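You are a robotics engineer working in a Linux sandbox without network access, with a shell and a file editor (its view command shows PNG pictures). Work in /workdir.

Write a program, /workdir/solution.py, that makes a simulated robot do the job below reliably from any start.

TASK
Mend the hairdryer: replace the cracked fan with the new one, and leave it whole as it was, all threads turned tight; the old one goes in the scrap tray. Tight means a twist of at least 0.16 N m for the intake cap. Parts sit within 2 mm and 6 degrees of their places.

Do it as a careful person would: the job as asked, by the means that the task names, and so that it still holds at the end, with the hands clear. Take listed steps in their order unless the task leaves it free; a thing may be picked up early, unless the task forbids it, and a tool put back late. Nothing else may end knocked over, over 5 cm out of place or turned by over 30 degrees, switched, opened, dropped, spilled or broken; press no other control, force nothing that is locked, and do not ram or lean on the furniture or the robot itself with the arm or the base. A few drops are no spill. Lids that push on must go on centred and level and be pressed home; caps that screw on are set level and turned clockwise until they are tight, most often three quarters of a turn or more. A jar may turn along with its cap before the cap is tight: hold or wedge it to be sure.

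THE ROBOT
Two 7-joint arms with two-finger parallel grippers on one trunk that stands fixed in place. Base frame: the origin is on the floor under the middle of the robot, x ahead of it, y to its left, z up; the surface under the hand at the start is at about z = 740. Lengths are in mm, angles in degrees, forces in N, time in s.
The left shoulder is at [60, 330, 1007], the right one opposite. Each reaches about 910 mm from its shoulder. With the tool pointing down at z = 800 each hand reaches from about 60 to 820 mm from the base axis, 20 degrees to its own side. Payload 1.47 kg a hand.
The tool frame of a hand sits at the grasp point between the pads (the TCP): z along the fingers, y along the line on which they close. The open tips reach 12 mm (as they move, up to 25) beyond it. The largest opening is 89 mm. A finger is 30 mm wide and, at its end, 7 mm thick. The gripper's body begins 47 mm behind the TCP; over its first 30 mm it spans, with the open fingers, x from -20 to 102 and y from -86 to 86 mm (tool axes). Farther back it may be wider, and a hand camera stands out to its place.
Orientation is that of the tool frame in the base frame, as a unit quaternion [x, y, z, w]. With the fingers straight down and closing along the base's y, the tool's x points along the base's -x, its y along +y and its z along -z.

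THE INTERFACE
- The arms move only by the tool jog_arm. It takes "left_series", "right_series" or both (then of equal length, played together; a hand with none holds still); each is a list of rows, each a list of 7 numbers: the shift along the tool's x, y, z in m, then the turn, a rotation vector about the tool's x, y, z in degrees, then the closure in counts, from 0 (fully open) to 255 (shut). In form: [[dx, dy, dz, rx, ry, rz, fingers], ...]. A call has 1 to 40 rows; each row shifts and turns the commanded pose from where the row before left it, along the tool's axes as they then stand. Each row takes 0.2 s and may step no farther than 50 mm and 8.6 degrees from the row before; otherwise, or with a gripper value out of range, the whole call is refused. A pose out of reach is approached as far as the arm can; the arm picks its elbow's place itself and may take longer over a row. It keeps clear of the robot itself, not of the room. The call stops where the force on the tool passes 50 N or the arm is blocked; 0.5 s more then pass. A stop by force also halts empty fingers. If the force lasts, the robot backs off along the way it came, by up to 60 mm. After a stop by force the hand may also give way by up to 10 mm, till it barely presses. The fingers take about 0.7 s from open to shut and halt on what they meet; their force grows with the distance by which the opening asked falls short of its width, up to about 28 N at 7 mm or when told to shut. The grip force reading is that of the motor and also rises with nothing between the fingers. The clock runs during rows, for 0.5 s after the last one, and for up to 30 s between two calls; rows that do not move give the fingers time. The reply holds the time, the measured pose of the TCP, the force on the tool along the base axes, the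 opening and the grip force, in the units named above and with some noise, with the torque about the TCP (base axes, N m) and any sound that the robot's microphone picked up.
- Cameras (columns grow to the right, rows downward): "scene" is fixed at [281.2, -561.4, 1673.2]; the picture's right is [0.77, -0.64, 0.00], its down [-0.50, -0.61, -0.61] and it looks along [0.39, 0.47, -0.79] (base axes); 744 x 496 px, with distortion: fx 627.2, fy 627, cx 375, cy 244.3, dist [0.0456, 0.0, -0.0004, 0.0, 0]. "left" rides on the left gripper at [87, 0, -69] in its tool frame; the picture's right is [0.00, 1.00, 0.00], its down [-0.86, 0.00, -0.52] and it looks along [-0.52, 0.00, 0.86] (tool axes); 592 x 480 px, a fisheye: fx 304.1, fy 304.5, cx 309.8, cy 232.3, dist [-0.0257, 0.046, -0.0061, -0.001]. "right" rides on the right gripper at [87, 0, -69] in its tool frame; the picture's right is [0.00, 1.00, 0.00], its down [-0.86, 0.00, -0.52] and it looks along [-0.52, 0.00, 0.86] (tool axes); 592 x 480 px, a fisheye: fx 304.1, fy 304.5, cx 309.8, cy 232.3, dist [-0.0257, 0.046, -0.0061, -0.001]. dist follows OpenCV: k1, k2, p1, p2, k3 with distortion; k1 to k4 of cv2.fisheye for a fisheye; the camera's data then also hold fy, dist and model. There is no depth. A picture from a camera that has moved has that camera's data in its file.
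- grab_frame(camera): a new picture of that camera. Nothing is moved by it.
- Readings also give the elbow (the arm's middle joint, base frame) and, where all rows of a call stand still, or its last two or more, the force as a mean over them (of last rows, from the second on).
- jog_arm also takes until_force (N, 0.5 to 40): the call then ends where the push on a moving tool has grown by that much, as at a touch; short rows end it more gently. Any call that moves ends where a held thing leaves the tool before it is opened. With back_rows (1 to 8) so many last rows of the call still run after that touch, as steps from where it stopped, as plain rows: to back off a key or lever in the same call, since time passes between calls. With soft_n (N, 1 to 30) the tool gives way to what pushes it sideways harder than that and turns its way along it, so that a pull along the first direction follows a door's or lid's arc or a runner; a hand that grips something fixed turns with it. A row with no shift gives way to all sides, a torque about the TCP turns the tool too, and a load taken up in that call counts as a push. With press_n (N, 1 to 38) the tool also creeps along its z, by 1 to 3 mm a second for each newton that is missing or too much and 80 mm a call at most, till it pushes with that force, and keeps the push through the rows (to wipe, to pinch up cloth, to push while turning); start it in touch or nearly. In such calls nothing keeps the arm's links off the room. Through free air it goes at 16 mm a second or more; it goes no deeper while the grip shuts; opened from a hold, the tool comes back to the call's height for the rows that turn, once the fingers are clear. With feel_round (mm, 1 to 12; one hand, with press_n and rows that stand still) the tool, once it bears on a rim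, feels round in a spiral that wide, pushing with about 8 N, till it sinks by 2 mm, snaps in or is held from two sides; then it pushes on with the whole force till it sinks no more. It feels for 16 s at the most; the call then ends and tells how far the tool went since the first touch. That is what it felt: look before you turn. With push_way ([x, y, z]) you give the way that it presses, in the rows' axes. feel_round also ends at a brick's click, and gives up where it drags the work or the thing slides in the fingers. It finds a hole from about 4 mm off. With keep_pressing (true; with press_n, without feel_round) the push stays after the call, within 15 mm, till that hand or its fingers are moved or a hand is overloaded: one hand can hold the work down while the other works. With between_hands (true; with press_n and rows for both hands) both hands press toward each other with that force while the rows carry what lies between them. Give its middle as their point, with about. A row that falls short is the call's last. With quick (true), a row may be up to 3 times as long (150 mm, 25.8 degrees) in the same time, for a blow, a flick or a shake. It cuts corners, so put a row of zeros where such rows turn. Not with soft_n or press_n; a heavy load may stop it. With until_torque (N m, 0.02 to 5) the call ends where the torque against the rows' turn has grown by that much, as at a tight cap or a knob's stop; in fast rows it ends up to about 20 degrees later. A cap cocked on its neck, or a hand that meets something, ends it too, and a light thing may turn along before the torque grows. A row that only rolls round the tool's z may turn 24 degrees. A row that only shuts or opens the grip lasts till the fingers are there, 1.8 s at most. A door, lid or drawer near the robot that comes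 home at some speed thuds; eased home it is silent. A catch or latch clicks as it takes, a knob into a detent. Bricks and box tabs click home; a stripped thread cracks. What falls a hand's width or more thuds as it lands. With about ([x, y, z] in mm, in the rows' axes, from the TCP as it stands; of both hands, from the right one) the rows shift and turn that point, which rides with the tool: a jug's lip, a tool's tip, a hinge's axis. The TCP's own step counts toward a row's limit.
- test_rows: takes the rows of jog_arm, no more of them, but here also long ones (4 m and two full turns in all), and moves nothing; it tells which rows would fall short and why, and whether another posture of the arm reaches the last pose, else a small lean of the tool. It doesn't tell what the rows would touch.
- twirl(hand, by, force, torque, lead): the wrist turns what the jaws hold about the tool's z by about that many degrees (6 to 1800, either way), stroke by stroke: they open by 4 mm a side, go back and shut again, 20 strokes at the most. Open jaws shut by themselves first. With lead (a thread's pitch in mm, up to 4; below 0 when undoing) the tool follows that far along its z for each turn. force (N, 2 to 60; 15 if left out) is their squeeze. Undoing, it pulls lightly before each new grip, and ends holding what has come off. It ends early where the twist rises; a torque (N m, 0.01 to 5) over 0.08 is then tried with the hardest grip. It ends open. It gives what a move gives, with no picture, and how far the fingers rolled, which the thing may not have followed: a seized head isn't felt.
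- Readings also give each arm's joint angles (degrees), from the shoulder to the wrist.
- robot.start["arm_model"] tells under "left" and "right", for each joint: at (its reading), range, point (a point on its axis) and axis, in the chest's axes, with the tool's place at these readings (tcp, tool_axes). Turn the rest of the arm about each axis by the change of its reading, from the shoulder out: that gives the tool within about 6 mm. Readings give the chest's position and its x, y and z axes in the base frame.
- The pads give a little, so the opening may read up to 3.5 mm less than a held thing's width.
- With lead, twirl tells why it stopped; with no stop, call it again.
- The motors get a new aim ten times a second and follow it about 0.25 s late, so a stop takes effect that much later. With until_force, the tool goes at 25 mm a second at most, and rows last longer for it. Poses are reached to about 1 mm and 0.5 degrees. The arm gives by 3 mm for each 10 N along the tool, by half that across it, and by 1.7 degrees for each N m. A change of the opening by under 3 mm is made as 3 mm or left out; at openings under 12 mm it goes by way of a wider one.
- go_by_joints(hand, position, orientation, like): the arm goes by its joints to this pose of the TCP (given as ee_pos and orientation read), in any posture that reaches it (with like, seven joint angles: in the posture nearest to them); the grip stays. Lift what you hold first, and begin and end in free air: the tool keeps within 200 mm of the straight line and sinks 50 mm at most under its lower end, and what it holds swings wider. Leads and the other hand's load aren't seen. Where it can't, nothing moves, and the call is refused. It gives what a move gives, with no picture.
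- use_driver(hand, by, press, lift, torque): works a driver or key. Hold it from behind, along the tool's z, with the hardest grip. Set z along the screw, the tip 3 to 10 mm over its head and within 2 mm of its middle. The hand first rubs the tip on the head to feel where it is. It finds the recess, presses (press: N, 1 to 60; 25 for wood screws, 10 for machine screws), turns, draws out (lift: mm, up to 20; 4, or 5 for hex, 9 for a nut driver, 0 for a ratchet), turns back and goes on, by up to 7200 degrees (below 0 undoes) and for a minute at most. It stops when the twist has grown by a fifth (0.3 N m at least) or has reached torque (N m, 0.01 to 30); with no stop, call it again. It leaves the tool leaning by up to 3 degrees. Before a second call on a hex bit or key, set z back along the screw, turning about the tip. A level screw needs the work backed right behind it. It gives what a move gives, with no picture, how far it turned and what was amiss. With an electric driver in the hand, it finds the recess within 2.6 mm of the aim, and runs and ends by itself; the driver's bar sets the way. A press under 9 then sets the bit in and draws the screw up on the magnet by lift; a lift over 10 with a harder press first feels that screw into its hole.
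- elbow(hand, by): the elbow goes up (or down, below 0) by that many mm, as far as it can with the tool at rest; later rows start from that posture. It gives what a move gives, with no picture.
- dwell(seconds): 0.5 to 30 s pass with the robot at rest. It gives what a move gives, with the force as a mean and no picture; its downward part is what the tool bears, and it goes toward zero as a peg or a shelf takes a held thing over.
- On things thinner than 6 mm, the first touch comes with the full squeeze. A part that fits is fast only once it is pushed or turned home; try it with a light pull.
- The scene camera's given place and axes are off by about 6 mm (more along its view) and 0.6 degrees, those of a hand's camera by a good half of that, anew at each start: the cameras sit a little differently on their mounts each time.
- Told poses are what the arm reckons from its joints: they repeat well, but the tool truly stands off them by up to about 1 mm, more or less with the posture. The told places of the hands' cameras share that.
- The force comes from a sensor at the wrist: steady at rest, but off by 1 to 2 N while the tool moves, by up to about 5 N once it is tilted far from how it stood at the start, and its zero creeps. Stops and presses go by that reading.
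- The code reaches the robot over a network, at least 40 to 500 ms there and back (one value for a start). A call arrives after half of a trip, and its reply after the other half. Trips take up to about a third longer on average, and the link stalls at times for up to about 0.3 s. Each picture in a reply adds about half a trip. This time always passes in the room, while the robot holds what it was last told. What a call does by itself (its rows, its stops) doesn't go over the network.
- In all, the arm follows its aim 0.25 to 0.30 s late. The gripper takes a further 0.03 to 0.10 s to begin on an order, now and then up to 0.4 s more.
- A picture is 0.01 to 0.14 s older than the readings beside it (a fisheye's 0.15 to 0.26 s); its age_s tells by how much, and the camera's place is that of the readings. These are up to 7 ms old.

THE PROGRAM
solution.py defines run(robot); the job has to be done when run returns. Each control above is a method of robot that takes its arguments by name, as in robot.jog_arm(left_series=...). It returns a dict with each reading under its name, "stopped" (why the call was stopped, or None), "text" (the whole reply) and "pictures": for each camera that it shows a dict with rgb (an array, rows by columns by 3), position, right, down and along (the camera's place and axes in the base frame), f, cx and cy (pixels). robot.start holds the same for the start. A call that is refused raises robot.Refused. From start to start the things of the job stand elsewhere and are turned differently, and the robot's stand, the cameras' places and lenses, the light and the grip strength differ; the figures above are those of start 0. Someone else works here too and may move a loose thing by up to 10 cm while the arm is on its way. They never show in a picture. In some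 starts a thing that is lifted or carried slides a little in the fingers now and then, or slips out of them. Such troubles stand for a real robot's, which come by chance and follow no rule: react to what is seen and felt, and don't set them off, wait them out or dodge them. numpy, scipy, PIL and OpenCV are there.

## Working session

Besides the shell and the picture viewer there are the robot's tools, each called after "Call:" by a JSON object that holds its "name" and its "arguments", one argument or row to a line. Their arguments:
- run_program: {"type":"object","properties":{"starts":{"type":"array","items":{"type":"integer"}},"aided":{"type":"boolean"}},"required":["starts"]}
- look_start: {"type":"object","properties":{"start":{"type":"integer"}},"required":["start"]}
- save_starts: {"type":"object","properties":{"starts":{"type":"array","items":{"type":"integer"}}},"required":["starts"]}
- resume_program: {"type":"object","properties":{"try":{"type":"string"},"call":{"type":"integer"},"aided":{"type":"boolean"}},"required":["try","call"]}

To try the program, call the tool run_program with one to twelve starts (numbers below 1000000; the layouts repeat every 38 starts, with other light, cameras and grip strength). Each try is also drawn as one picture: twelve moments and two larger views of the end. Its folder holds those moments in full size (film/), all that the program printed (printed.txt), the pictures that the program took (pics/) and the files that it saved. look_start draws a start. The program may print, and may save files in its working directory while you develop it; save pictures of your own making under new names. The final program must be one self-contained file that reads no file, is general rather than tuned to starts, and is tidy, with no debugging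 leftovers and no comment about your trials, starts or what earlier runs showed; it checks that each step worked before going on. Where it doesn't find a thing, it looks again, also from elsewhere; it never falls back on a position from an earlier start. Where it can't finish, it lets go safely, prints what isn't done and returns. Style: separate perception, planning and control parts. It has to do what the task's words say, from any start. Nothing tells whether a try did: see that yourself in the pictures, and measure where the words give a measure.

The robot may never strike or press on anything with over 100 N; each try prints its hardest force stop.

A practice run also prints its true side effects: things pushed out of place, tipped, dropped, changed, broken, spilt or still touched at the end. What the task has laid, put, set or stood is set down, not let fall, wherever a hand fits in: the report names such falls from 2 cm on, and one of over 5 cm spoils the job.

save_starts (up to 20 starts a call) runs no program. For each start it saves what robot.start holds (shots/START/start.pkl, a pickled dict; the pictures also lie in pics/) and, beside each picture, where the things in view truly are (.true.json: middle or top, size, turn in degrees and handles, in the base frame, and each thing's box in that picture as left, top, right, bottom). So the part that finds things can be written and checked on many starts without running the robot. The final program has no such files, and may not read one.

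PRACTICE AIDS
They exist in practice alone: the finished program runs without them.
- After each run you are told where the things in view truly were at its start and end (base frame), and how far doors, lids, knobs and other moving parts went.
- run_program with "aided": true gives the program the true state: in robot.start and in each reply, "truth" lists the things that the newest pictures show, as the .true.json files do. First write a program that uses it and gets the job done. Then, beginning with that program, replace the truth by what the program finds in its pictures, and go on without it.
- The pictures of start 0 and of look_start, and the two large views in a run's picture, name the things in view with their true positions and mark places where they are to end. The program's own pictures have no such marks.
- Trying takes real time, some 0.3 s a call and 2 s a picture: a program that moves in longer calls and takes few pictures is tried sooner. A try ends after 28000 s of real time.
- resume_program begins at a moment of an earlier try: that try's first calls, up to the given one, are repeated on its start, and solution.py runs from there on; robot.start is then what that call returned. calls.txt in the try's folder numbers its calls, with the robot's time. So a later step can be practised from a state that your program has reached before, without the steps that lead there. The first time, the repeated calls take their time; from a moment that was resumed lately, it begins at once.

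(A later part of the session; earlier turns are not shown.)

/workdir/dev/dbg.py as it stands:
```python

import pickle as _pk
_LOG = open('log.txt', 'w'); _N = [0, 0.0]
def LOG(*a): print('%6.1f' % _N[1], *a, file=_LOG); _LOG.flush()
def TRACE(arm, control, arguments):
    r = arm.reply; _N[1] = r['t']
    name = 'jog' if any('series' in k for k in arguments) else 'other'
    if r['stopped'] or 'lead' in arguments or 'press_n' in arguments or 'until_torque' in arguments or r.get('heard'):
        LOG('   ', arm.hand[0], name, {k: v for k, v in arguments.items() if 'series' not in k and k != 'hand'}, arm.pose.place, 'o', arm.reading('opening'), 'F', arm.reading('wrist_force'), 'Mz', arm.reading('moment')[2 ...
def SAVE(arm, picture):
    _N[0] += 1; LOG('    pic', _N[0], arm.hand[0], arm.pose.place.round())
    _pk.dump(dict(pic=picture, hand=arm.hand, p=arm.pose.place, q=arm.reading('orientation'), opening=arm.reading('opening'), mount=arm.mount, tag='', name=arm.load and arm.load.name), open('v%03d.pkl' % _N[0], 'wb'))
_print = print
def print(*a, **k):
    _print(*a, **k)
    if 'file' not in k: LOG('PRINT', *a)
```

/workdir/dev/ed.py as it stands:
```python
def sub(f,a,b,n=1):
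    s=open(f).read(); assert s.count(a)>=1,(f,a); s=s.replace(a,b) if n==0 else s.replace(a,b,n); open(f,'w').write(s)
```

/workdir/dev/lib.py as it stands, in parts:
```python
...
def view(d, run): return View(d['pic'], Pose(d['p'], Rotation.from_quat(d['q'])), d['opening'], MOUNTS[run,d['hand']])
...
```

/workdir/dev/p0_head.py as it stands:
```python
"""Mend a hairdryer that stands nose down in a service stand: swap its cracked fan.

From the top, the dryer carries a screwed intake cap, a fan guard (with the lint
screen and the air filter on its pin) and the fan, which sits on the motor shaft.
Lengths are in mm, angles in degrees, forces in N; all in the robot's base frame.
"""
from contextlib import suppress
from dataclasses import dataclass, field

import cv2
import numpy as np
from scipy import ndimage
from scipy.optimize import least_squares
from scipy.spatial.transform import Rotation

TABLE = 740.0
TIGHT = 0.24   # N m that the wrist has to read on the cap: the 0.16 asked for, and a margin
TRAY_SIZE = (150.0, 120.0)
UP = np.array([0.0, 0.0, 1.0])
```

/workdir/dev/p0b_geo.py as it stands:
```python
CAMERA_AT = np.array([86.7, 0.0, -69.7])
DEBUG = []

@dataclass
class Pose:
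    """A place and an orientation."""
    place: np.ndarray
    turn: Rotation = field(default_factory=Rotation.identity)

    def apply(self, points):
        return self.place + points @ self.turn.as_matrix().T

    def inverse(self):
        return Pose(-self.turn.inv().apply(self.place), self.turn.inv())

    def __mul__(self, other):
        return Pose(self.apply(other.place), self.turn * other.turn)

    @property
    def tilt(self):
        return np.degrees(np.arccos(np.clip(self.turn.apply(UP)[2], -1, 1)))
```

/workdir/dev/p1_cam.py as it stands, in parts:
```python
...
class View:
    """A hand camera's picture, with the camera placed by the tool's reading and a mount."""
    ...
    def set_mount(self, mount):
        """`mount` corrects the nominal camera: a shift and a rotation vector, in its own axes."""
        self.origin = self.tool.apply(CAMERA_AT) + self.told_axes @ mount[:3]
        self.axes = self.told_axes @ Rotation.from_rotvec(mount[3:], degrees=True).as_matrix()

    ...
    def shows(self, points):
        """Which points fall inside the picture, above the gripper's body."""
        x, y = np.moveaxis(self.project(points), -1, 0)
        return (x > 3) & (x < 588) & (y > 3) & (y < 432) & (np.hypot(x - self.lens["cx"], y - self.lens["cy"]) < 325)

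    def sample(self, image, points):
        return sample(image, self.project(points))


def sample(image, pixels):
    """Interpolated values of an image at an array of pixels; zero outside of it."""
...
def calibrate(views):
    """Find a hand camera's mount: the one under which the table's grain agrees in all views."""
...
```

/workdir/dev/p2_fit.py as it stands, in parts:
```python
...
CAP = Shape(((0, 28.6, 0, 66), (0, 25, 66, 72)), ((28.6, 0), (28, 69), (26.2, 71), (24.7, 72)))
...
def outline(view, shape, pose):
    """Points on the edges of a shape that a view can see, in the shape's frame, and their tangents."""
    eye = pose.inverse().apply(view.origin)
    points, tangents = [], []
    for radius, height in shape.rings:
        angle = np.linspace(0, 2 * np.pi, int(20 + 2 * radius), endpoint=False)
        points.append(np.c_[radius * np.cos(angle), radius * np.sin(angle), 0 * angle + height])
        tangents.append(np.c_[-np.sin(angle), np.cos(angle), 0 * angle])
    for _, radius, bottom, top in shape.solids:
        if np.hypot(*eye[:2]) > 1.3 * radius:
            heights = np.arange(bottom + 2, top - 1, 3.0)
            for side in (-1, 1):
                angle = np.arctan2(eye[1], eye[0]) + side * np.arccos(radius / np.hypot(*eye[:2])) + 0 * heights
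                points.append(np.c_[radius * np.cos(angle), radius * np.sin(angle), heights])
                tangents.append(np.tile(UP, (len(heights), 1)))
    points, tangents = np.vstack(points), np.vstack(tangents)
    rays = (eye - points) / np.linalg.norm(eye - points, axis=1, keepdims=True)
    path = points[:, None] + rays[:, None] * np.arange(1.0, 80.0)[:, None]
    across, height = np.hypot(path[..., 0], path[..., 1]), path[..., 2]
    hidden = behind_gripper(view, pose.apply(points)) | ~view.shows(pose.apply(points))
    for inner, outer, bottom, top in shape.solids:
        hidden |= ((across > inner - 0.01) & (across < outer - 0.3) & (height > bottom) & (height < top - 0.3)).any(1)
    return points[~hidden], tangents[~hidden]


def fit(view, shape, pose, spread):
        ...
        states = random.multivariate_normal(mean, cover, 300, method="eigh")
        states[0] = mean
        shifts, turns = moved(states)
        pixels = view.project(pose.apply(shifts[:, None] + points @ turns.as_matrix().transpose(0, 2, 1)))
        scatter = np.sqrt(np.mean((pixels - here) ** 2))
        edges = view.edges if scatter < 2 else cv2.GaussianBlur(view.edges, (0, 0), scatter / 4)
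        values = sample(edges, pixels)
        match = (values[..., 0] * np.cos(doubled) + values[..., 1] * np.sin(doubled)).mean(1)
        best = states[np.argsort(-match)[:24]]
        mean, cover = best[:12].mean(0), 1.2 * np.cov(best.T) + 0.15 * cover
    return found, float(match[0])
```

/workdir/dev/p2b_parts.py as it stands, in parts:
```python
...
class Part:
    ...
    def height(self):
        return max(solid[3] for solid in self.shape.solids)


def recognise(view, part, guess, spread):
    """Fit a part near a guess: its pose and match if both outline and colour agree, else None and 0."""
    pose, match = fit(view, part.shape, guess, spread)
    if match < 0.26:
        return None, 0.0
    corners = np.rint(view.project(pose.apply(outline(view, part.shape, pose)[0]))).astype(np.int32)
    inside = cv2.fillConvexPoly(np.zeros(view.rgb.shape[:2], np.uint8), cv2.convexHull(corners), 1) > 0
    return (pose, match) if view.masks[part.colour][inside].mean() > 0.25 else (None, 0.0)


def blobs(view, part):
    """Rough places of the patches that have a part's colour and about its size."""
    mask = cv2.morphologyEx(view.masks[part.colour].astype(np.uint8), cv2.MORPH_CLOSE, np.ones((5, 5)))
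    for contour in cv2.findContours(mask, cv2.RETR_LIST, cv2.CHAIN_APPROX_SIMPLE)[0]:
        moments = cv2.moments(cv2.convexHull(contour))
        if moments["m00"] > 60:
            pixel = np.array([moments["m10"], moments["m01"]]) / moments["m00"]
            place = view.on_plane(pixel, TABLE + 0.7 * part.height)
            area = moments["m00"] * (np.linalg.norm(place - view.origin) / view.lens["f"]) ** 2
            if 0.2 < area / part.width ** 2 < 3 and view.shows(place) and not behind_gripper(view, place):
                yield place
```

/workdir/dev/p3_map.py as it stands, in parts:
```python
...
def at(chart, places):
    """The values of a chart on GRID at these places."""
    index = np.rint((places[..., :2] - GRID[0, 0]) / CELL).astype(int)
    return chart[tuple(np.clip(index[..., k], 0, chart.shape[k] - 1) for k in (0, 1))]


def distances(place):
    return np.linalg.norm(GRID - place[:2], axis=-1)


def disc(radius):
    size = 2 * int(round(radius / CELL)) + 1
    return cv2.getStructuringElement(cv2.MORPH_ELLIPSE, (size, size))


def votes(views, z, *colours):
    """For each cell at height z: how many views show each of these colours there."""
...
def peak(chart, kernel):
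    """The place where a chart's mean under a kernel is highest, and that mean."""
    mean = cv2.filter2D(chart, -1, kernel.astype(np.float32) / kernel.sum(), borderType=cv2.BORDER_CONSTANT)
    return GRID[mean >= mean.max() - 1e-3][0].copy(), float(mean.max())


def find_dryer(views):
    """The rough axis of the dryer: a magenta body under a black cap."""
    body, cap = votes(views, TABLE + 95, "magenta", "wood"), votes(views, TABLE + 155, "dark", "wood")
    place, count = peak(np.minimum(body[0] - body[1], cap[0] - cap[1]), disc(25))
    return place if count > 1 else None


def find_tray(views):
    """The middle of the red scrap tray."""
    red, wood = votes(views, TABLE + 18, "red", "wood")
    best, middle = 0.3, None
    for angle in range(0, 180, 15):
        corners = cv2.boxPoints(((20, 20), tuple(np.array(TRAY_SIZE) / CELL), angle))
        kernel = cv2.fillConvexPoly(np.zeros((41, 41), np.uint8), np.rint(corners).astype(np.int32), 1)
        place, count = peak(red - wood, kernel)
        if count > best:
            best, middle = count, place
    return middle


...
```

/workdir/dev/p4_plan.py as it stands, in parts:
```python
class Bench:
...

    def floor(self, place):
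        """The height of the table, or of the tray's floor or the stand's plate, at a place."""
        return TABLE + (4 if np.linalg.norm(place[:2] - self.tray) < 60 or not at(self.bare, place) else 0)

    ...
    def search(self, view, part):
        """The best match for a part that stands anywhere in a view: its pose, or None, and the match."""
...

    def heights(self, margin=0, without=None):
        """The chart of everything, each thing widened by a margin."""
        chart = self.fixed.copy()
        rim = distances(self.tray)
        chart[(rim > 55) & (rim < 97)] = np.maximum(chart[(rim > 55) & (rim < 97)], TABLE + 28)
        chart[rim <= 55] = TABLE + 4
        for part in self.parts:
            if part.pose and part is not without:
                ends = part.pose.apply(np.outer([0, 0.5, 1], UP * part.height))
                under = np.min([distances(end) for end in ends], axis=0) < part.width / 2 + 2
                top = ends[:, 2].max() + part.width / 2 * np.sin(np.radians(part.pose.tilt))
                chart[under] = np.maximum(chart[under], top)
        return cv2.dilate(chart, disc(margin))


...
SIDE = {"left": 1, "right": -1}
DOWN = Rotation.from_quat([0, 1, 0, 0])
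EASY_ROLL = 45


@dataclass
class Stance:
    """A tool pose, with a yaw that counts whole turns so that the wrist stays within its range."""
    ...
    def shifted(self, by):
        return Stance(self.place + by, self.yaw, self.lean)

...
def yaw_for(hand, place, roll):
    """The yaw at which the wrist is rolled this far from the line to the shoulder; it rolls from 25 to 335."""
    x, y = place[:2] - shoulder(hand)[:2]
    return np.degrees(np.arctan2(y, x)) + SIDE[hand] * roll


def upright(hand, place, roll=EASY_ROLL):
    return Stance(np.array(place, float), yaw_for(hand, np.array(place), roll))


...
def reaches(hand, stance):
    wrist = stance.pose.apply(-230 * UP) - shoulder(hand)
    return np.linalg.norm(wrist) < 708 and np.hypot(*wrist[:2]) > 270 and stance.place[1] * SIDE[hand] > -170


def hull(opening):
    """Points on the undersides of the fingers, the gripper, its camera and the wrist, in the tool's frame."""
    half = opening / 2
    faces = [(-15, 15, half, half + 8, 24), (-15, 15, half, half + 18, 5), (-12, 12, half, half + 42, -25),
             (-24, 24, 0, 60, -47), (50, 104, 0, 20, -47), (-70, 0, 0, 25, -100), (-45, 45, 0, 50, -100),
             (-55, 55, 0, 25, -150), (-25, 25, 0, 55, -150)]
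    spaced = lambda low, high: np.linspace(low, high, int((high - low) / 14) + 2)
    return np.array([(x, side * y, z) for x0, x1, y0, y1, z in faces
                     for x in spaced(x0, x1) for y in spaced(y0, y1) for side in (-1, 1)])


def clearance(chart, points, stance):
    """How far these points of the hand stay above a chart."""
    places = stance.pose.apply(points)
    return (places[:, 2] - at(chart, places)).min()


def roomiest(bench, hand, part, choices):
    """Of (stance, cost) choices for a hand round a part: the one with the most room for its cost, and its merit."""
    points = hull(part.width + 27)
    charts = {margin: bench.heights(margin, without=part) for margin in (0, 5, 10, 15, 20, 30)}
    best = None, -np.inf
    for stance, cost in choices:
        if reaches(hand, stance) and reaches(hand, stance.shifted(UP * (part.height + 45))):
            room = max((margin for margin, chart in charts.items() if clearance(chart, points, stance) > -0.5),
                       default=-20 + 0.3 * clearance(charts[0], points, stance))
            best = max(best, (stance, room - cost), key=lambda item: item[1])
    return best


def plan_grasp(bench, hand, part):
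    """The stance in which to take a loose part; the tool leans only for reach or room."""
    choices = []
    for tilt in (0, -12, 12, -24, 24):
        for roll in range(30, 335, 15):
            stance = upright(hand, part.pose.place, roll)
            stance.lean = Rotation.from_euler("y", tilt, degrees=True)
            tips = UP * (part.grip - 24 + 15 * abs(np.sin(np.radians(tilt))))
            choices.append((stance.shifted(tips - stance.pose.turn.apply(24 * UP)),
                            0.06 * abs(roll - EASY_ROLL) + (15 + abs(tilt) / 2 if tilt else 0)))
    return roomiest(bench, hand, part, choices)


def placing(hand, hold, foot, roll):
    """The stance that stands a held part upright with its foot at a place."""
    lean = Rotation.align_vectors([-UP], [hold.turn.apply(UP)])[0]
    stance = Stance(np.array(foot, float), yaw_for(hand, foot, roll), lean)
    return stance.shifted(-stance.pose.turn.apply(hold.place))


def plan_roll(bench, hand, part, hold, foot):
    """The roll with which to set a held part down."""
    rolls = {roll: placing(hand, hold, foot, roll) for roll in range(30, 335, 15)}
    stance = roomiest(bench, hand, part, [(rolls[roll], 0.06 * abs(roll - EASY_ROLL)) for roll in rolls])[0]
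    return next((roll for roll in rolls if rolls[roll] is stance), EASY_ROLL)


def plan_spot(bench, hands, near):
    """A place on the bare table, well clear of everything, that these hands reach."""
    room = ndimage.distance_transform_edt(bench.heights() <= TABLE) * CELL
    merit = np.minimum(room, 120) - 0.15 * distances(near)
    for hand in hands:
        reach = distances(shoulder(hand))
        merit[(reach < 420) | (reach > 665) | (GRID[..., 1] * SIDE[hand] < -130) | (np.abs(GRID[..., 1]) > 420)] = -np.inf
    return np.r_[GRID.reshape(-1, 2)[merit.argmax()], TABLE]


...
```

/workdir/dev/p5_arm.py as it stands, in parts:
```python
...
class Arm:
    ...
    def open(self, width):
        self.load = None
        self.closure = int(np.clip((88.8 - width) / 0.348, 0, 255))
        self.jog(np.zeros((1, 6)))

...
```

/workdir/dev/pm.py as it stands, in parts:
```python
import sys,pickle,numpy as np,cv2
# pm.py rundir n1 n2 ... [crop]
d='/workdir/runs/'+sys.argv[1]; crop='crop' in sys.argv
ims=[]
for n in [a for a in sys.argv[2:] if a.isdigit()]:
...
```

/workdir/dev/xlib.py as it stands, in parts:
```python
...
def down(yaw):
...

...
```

View /tmp/m.png

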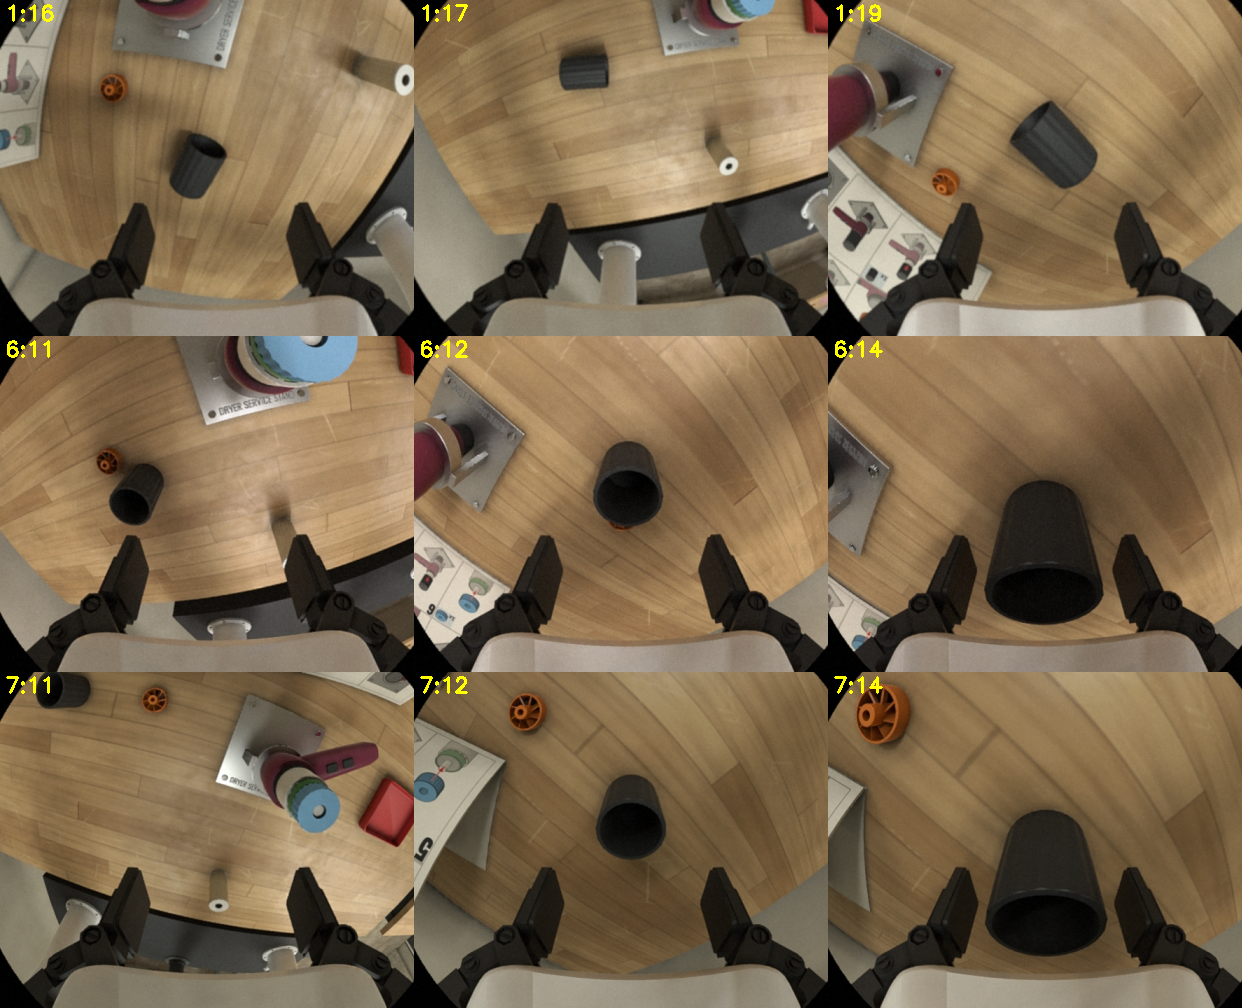

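```bash
cd /workdir/dev && cat > t20.py <<'E'
import glob,pickle,re,sys,numpy as np
src=''.join(open(f).read() for f in "p0_head.py p0b_geo.py p1_cam.py p2_fit.py p2b_parts.py p3_map.py p4_plan.py".split()); exec(src)
def load(d,n):
    v=pickle.load(open(f'{d}/v{n:03d}.pkl','rb')); return View(v['pic'],Pose(v['p'],Rotation.from_quat(v['q'])),v['opening'],v['mount']),v
a=np.linspace(0,2*np.pi,24,endpoint=False); D=np.vstack([np.c_[r*np.cos(a),r*np.sin(a),0*a] for r in (5,10,15,19)])
if __name__=='__main__':
  R={'dryer':[],'hold':[],'table':[],'inv':[]}
  for d in sorted(glob.glob('/workdir/runs/02[123]_*')):
    L=open(d+'/log.txt').read()
    ax=np.array([float(x) for x in re.search(r'motor \[(.*?)\]',L)[1].split()])[:2]
    sd=np.array([float(x) for x in re.search(r'set down intake cap \[(.*?)\]',L)[1].split()])
    for k,n in (('dryer',9),('hold',10),('table',12)):
        V,v=load(d,n)
        top={'dryer':np.r_[ax,937],'hold':v['p']+[0,0,17],'table':np.r_[sd[:2],812]}[k]
        R[k].append(V.sample(V.rgb[...,1],top+D).mean())
  for s,ns in ((6,(11,12,13,14)),(7,(12,13,14))):
    d=f'/workdir/runs/024_start{s}'
    for n in ns:
        V,v=load(d,n); T=[t for t in pickle.load(open(f'{d}/t{n:03d}.pkl','rb')) if t['name']=='intake cap'][0]
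        R['inv'].append(V.sample(V.rgb[...,1],np.array(T['centre'])+[0,0,36]+D).mean())
  for k in R: print(k,np.percentile(R[k],[0,10,50,100]).round(2))
E
python t20.py
```

```text
dryer [0.   0.   0.71 0.91]
hold [0.49 0.5  0.56 0.99]
table [0.54 0.77 0.89 1.07]
inv [0.09 0.11 0.13 0.17]
```

```bash
cd /workdir/runs; for d in 019_* 02[0123]_*; do awk -v d=$d '/ pic /{n++} /DONE find/{if(n!=8) printf "%s:%d ", d, n; exit}' $d/log.txt; done; echo; cd ../dev; cat > t21.py <<'E'
from t20 import *
for d in sys.argv[1:]:
    d='/workdir/runs/'+d; views=[]
    for ns in ((1,2,3,4),(5,6,7,8)):
        own=[load(d,n)[0] for n in ns]
        for v in own: v.set_mount(np.zeros(6))
        DEBUG.clear(); m=calibrate(own); views+=own
        print(d[-8:], m is not None, DEBUG and DEBUG[0][1:])
    body, cap = votes(views, TABLE + 95, "magenta", "wood"), votes(views, TABLE + 155, "dark", "wood")
    print(peak(np.minimum(body[0] - body[1], cap[0] - cap[1]), disc(25)), find_tray(views), load(d,9)[1]['p'].round())
E
```

```text
019_start50:16 019_start51:16 019_start53:16 019_start57:16 019_start58:16 019_start59:16 019_start61:16 020_start69:16 020_start71:16 020_start72:16 021_start74:16 021_start78:16 021_start79:16 021_start84:16 021_start85:16 022_start86:16 022_start88:16 022_start89:16 022_start91:16 022_start92:16 022_start95:16 022_start96:16 022_start97:16 023_start105:16 023_start107:16 023_start109:16 023_start99:16 
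```

```bash
cd /workdir/dev; python t21.py 019_start50 019_start51 019_start57 021_start74 021_start75 020_start72; python pm.py 019_start51 1 2 3 4 5 6 7 8
```

```text
_start50 True (np.int64(282), 314, np.float64(0.43968128868130596))
_start50 True (np.int64(311), 385, np.float64(0.40533074006948533))
(array([645.,  60.]), 0.9123616218566895) [ 680. -260.] [ 450.  450. 1060.]
_start51 True (np.int64(283), 379, np.float64(0.457688059365634))
_start51 True (np.int64(317), 358, np.float64(0.31911837734182047))
(array([645., 100.]), 0.9087405204772949) [ 680. -210.] [ 450.  450. 1060.]
_start57 True (np.int64(215), 239, np.float64(0.446699339203821))
_start57 True (np.int64(357), 399, np.float64(0.3145289020241107))
(array([600., 100.]), 0.8127083778381348) [ 625. -210.] [ 450.  450. 1060.]
_start74 True (np.int64(301), 389, np.float64(0.4631967529218038))
_start74 True (np.int64(236), 352, np.float64(0.5989383199813384))
(array([650.,  50.]), 0.9834421873092651) [ 680. -260.] [ 450.  450. 1060.]
_start75 True (np.int64(275), 389, np.float64(0.5905270453519663))
_start75 True (np.int64(337), 394, np.float64(0.3500196698802476))
(array([600.,  45.]), 1.2281973361968994) [ 630. -260.] [600.  45. 987.]
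_start72 True (np.int64(321), 415, np.float64(0.44858724617985135))
_start72 True (np.int64(235), 357, np.float64(0.6934173351876175))
(array([645.,  55.]), 0.997124969959259) [ 680. -260.] [ 449.  450. 1060.]
```

View /tmp/m.png

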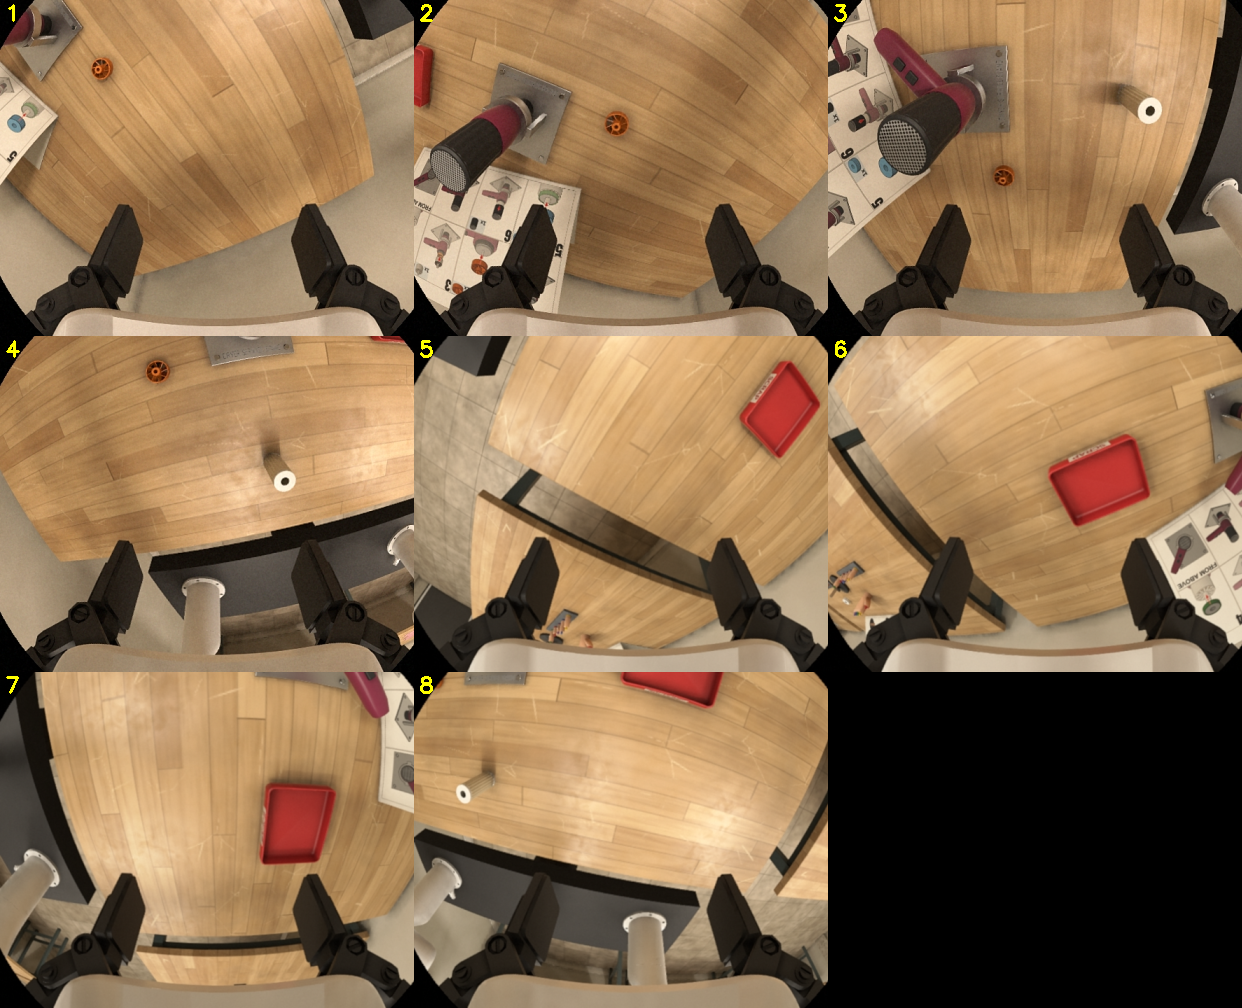

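```bash
cd /workdir/dev && cp -r /workdir/dev /workdir/dev_bak1 2>/dev/null; python - <<'E'
from ed import sub
# ---- parts
sub('p2b_parts.py','''        return max(solid[3] for solid in self.shape.solids)


def recognise(''','''        return max(solid[3] for solid in self.shape.solids)

    @property
    def middle(self):
        return self.pose.apply(UP * self.height / 2)

    @property
    def top(self):
        tilt = np.radians(self.pose.tilt)
        return self.middle[2] + (self.height * abs(np.cos(tilt)) + self.width * np.sin(tilt)) / 2

    def rise(self, rest):
        """The height of its middle over the floor when it stands (rest 0), lies (90) or stands on its head (180)."""
        return (self.width if abs(rest) == 90 else self.height) / 2

    def resting(self, place, rest=0, heading=0):
        """Its pose when it rests over this place of a floor."""
        turn = Rotation.from_euler("yz", [rest, heading], degrees=True)
        return Pose(place + UP * self.rise(rest), turn) * Pose(-UP * self.height / 2)


def right_way_round(view, cap, pose):
    """The cap's outline fits either way round; but its top is a light mesh and its foot a black hollow."""
    eye = pose.inverse().apply(view.origin)
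    end = UP * (cap.height if eye[2] > cap.height / 2 else 0)
    if abs(eye[2] - cap.height / 2) - cap.height / 2 < 0.3 * np.linalg.norm(eye - end):
        return pose
    face = pose.apply(end + np.vstack([circle(radius, 24) for radius in (5, 10, 15, 19)]))
    if not view.shows(face).all() or (view.sample(view.rgb[..., 1], face).mean() > 0.3) == (end[2] > 0):
        return pose
    return pose * Pose(UP * cap.height, DOWN)


def recognise(''')
sub('p2b_parts.py','''    return (pose, match) if view.masks[part.colour][inside].mean() > 0.25 else (None, 0.0)
''','''    return (pose, match) if view.masks[part.colour][inside].mean() > 0.25 else (None, 0.0)


def locate(view, part, guess, by):
    """Recognise a part that rests on a floor within about this distance of a guess."""
    pose, match = recognise(view, part, guess, [0, by, by, 1.5 * by, 0] if guess.rest == 90 else [by, by, 0, 0, 0])
    return right_way_round(view, part, pose) if pose and part.shape is CAP else pose, match


def best(results):
    """The pose with the highest match, or None."""
    return max(results, key=lambda result: result[1], default=(None,))[0]
''')
sub('p0b_geo.py','''        return np.degrees(np.arccos(np.clip(self.turn.apply(UP)[2], -1, 1)))
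''','''        return np.degrees(np.arccos(np.clip(self.turn.apply(UP)[2], -1, 1)))

    @property
    def rest(self):
        """The tilt, to the nearest quarter turn."""
        return 90 * round(self.tilt / 90)


def circle(radius, count):
    angle = np.linspace(0, 2 * np.pi, count, endpoint=False)
    return radius * np.c_[np.cos(angle), np.sin(angle), np.zeros(count)]

''')
sub('p0_head.py','''UP = np.array([0.0, 0.0, 1.0])

CAMERA_AT = np.array([86.7, 0.0, -69.7])
DEBUG = []
''','''UP = np.array([0.0, 0.0, 1.0])
DOWN = Rotation.from_quat([0, 1, 0, 0])
CAMERA_AT = np.array([86.7, 0.0, -69.7])   # in the tool's frame
DEBUG = []

''')
sub('p4_plan.py','DOWN = Rotation.from_quat([0, 1, 0, 0])\n','')
sub('p2_fit.py','''        angle = np.linspace(0, 2 * np.pi, int(20 + 2 * radius), endpoint=False)
        points.append(np.c_[radius * np.cos(angle), radius * np.sin(angle), 0 * angle + height])
        tangents.append(np.c_[-np.sin(angle), np.cos(angle), 0 * angle])
''','''        ring = circle(1, int(20 + 2 * radius))
        points.append(radius * ring + UP * height)
        tangents.append(np.cross(UP, ring))
''')
sub('p2_fit.py','''        best = states[np.argsort(-match)[:24]]
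        mean, cover = best[:12].mean(0), 1.2 * np.cov(best.T) + 0.15 * cover''','''        elite = states[np.argsort(-match)[:24]]
        mean, cover = elite[:12].mean(0), 1.2 * np.cov(elite.T) + 0.15 * cover''')
# ---- map
sub('p3_map.py','''def find_dryer(views):
    """The rough axis of the dryer: a magenta body under a black cap."""
    body, cap = votes(views, TABLE + 95, "magenta", "wood"), votes(views, TABLE + 155, "dark", "wood")
    place, count = peak(np.minimum(body[0] - body[1], cap[0] - cap[1]), disc(25))
    return place if count > 1 else None
''','''def find_dryer(views, cap):
    """The axis of the dryer: a magenta body under the black cap."""
    low, high = votes(views, TABLE + 95, "magenta", "wood"), votes(views, TABLE + 155, "dark", "wood")
    place = peak(np.minimum(low[0] - low[1], high[0] - high[1]), disc(25))[0]
    pose = best(locate(view, cap, Pose(np.r_[place, cap.seat]), 6) for view in views)
    return pose.place[:2] if pose else None
''')
sub('p3_map.py','''    best, middle = 0.3, None''','''    most, middle = 0.3, None''')
sub('p3_map.py','''        if count > best:
            best, middle = count, place''','''        if count > most:
            most, middle = count, place''')
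s=open('p4_plan.py').read()
a=s.index('    def floor(self'); b=s.index('    def heights(self')
s=s[:a]+'''    def in_tray(self, place):
        return np.linalg.norm(place[:2] - self.tray) < 60

    def floor(self, place):
        """The point of the table, or of the tray's floor or the stand's plate, under a place."""
        return np.r_[place[:2], TABLE + (4 if self.in_tray(place) or not at(self.bare, place) else 0)]

    def erase(self, part):
        """Take a loose part out of the chart of fixed things."""
        under = (distances(part.middle) < part.width / 2 + 14) & (self.fixed < TABLE + 50)
        self.bare[under], self.fixed[under] = True, TABLE

    def on_dryer(self, part):
        return part.pose.place[2] > TABLE + 100

    def search(self, view, part):
        """The matches for a part anywhere in a view; one that has been handled may also have tipped over."""
        others = [other.middle for other in self.parts if other is not part and other.pose]
        rests = [(0, 0)] + part.handled * ([(180, 0)] + [(90, heading) for heading in range(0, 360, 30)])
        for place in blobs(view, part):
            if 250 < place[0] < 900 and abs(place[1]) < 600 and at(self.fixed, place) < TABLE + 130 \\
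                    and all(np.linalg.norm(place[:2] - other[:2]) > 25 for other in others):
                for rest, heading in rests:
                    pose, match = locate(view, part, part.resting(self.floor(place), rest, heading), 0.18 * part.width)
                    yield pose, match * (0.85 if rest else 1)

'''+s[b:]
open('p4_plan.py','w').write(s)
sub('p4_plan.py','''                top = ends[:, 2].max() + part.width / 2 * np.sin(np.radians(part.pose.tilt))
                chart[under] = np.maximum(chart[under], top)''','''                chart[under] = np.maximum(chart[under], part.top)''')
s=open('p4_plan.py').read()
a=s.index('def roomiest('); b=s.index('def plan_spot(')
s=s[:a]+'''def roomiest(bench, hand, part, choices):
    """Of (stance, cost) choices for a hand round a part: the one with the most room for its cost, and its merit."""
    points = np.vstack([hull(part.width + 27), hull(part.width + 8)])
    charts = {margin: bench.heights(margin, without=part) for margin in (0, 5, 10, 15, 20, 30)}
    rated = [(None, -np.inf)]
    for stance, cost in choices:
        if reaches(hand, stance) and reaches(hand, stance.shifted(UP * (part.height + 45))):
            room = max((margin for margin, chart in charts.items() if clearance(chart, points, stance) > -0.5),
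                       default=-20 + 0.3 * clearance(charts[0], points, stance))
            rated.append((stance, room - cost))
    return max(rated, key=lambda item: item[1])


def slant(hold):
    """The angle by which a held part's top is turned from the wrist toward the camera."""
    x, _, z = hold.turn.apply(UP)
    return np.degrees(np.arctan2(x, -z))


def next_rest(hold):
    """The most upright way in which a held part can be put down."""
    return next(rest for rest in (0, 90, -90, 180, -180) if LEANS[0] - 8 < slant(hold) - rest < LEANS[1] + 8 or rest == -180)


def plan_grasp(bench, hand, part):
    """The stance in which to take a loose part. The tool leans for reach or room, or to turn a tipped part up."""
    tipped = part.pose.rest
    floor = part.middle - UP * part.rise(tipped)
    rolls = range(30, 335, 15)
    if tipped == 90:
        x, y, _ = part.pose.turn.apply(UP)
        along = (np.degrees(np.arctan2(y, x)) - yaw_for(hand, floor, 0)) * SIDE[hand] % 180
        rolls = [roll for roll in (along, along + 180) if 30 <= roll <= 330]
    choices = []
    for lean in (0, -12, 12, -24, 24) + (LEANS if tipped else ()):
        corner = 15 * abs(np.sin(np.radians(lean)))
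        if tipped:
            pad, height = 10, max(part.rise(tipped), 14 * np.cos(np.radians(lean)) + corner + 2)
        else:
            pad, height = 24, part.grip - 24 + corner
        for roll in rolls:
            stance = upright(hand, floor + UP * height, roll)
            stance.lean = Rotation.from_euler("y", lean, degrees=True)
            stance = stance.shifted(-stance.pose.turn.apply(pad * UP))
            if lean in LEANS:
                cost = -30 if abs(next_rest(stance.pose.inverse() * part.pose)) < tipped else 60
            else:
                cost = 15 + abs(lean) / 2 if lean else 0
            choices.append((stance, cost + 0.06 * abs(roll - EASY_ROLL)))
    return roomiest(bench, hand, part, choices)


def placing(hand, part, hold, place, roll):
    """The stance that rests a held part on a place, upright if its hold allows that."""
    rest = next_rest(hold)
    axis = Rotation.from_euler("y", -rest, degrees=True).apply(-UP)
    lean = Rotation.align_vectors([axis], [hold.turn.apply(UP)])[0]
    stance = Stance(place + UP * part.rise(rest), yaw_for(hand, place, roll), lean)
    return stance.shifted(-stance.pose.turn.apply(hold.apply(UP * part.height / 2)))


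def plan_roll(bench, hand, part, hold, place):
    """The roll with which to set a held part down."""
    rolls = {roll: placing(hand, part, hold, place, roll) for roll in range(30, 335, 15)}
    stance = roomiest(bench, hand, part, [(rolls[roll], 0.06 * abs(roll - EASY_ROLL)) for roll in rolls])[0]
    return next((roll for roll in rolls if rolls[roll] is stance), EASY_ROLL)


'''+s[b:]
open('p4_plan.py','w').write(s)
sub('p4_plan.py','EASY_ROLL = 45\n','EASY_ROLL = 45\nLEANS = (-30, 60)   # how far the tool can lean near the table, camera down and camera up\n')
sub('p4_plan.py','(-55, 55, 0, 25, -150), (-25, 25, 0, 55, -150)]','(-55, 55, 0, 25, -150), (-25, 25, 0, 55, -150), (-70, 70, 0, 60, -230)]')
E
grep -n "placing(\|recognise(\|search(\|floor(\|find_dryer" p6_job.py | cut -c1-60
```

```text
69:            axis, tray = find_dryer(views), find_tray(vie
78:        found = max((self.bench.search(view, self.new_fan
92:            pose = self.bench.search(view, part)[0] or se
100:        found = [recognise(view, part, guess, [0.7, 0.7,
105:        pose = recognise(view, part, Pose(np.r_[self.ben
118:        pose = recognise(view, arm.load, arm.pose * arm.
119:            or recognise(view, arm.load, arm.pose * arm.
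164:            pose = recognise(arm.look(), part, part.pose
211:        arm.move(placing(arm.hand, arm.hold, foot + UP *
212:        if not arm.feel(placing(arm.hand, arm.hold, foot
221:        part.pose = recognise(arm.look(), part, part.pos
228:        self.travel(arm, placing(arm.hand, arm.hold, foo
246:            self.travel(arm, placing(arm.hand, arm.hold,
261:        stance = lambda z: placing(arm.hand, arm.hold, n
290:        pose = recognise(arm.look(), part, Pose(np.r_[seTraceback (most recent call last):
  File "<stdin>", line 68, in <module>
  File "/workdir/dev/ed.py", line 2, in sub
    s=open(f).read(); assert s.count(a)>=1,(f,a); s=s.replace(a,b) if n==0 else s.replace(a,b,n); open(f,'w').write(s)
                             ^^^^^^^^^^^^^
AssertionError: ('p0_head.py', 'UP = np.array([0.0, 0.0, 1.0])\n\nCAMERA_AT = np.array([86.7, 0.0, -69.7])\nDEBUG = []\n')
```

```bash
ls -t /tmp/bash_jobs.*/ | head -3; ls /tmp/bash_jobs.*/$(ls -t /tmp/bash_jobs.*/ | sed -n 2p); cd /workdir/dev; cat p0_head.py p0b_geo.py p1_cam.py p2_fit.py p2b_parts.py p3_map.py p4_plan.py p5_arm.py p6_job.py > main.py; mkdir -p old; mv p[0-6]*.py e*[0-9].py t[0-9].py t1[0-9].py z1.py old/; sed -n 12,52p main.py | cat -A | grep -n "CAMERA_AT\|DEBUG\|^\\$" | head; cat > build.sh <<'E'
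#!/bin/bash
# build.sh [final | extra.py]
cd /workdir/dev
if [ "$1" = final ]; then grep -v -E '^\s*(LOG|TRACE|SAVE)\(|DEBUG' main.py > ../solution.py; else cat main.py dbg.py $1 > ../solution.py; fi
python -m py_compile ../solution.py && wc -l ../solution.py
E
sed -i 's/^src=.*/src=open("main.py").read(); exec(src)/' t20.py
```

```text
61c483d52290
61c483d52290
4:$
9:$
10:CAMERA_AT = np.array([86.7, 0.0, -69.7])$
11:DEBUG = []$
12:$
18:$
21:$
24:$
27:$
31:$
```

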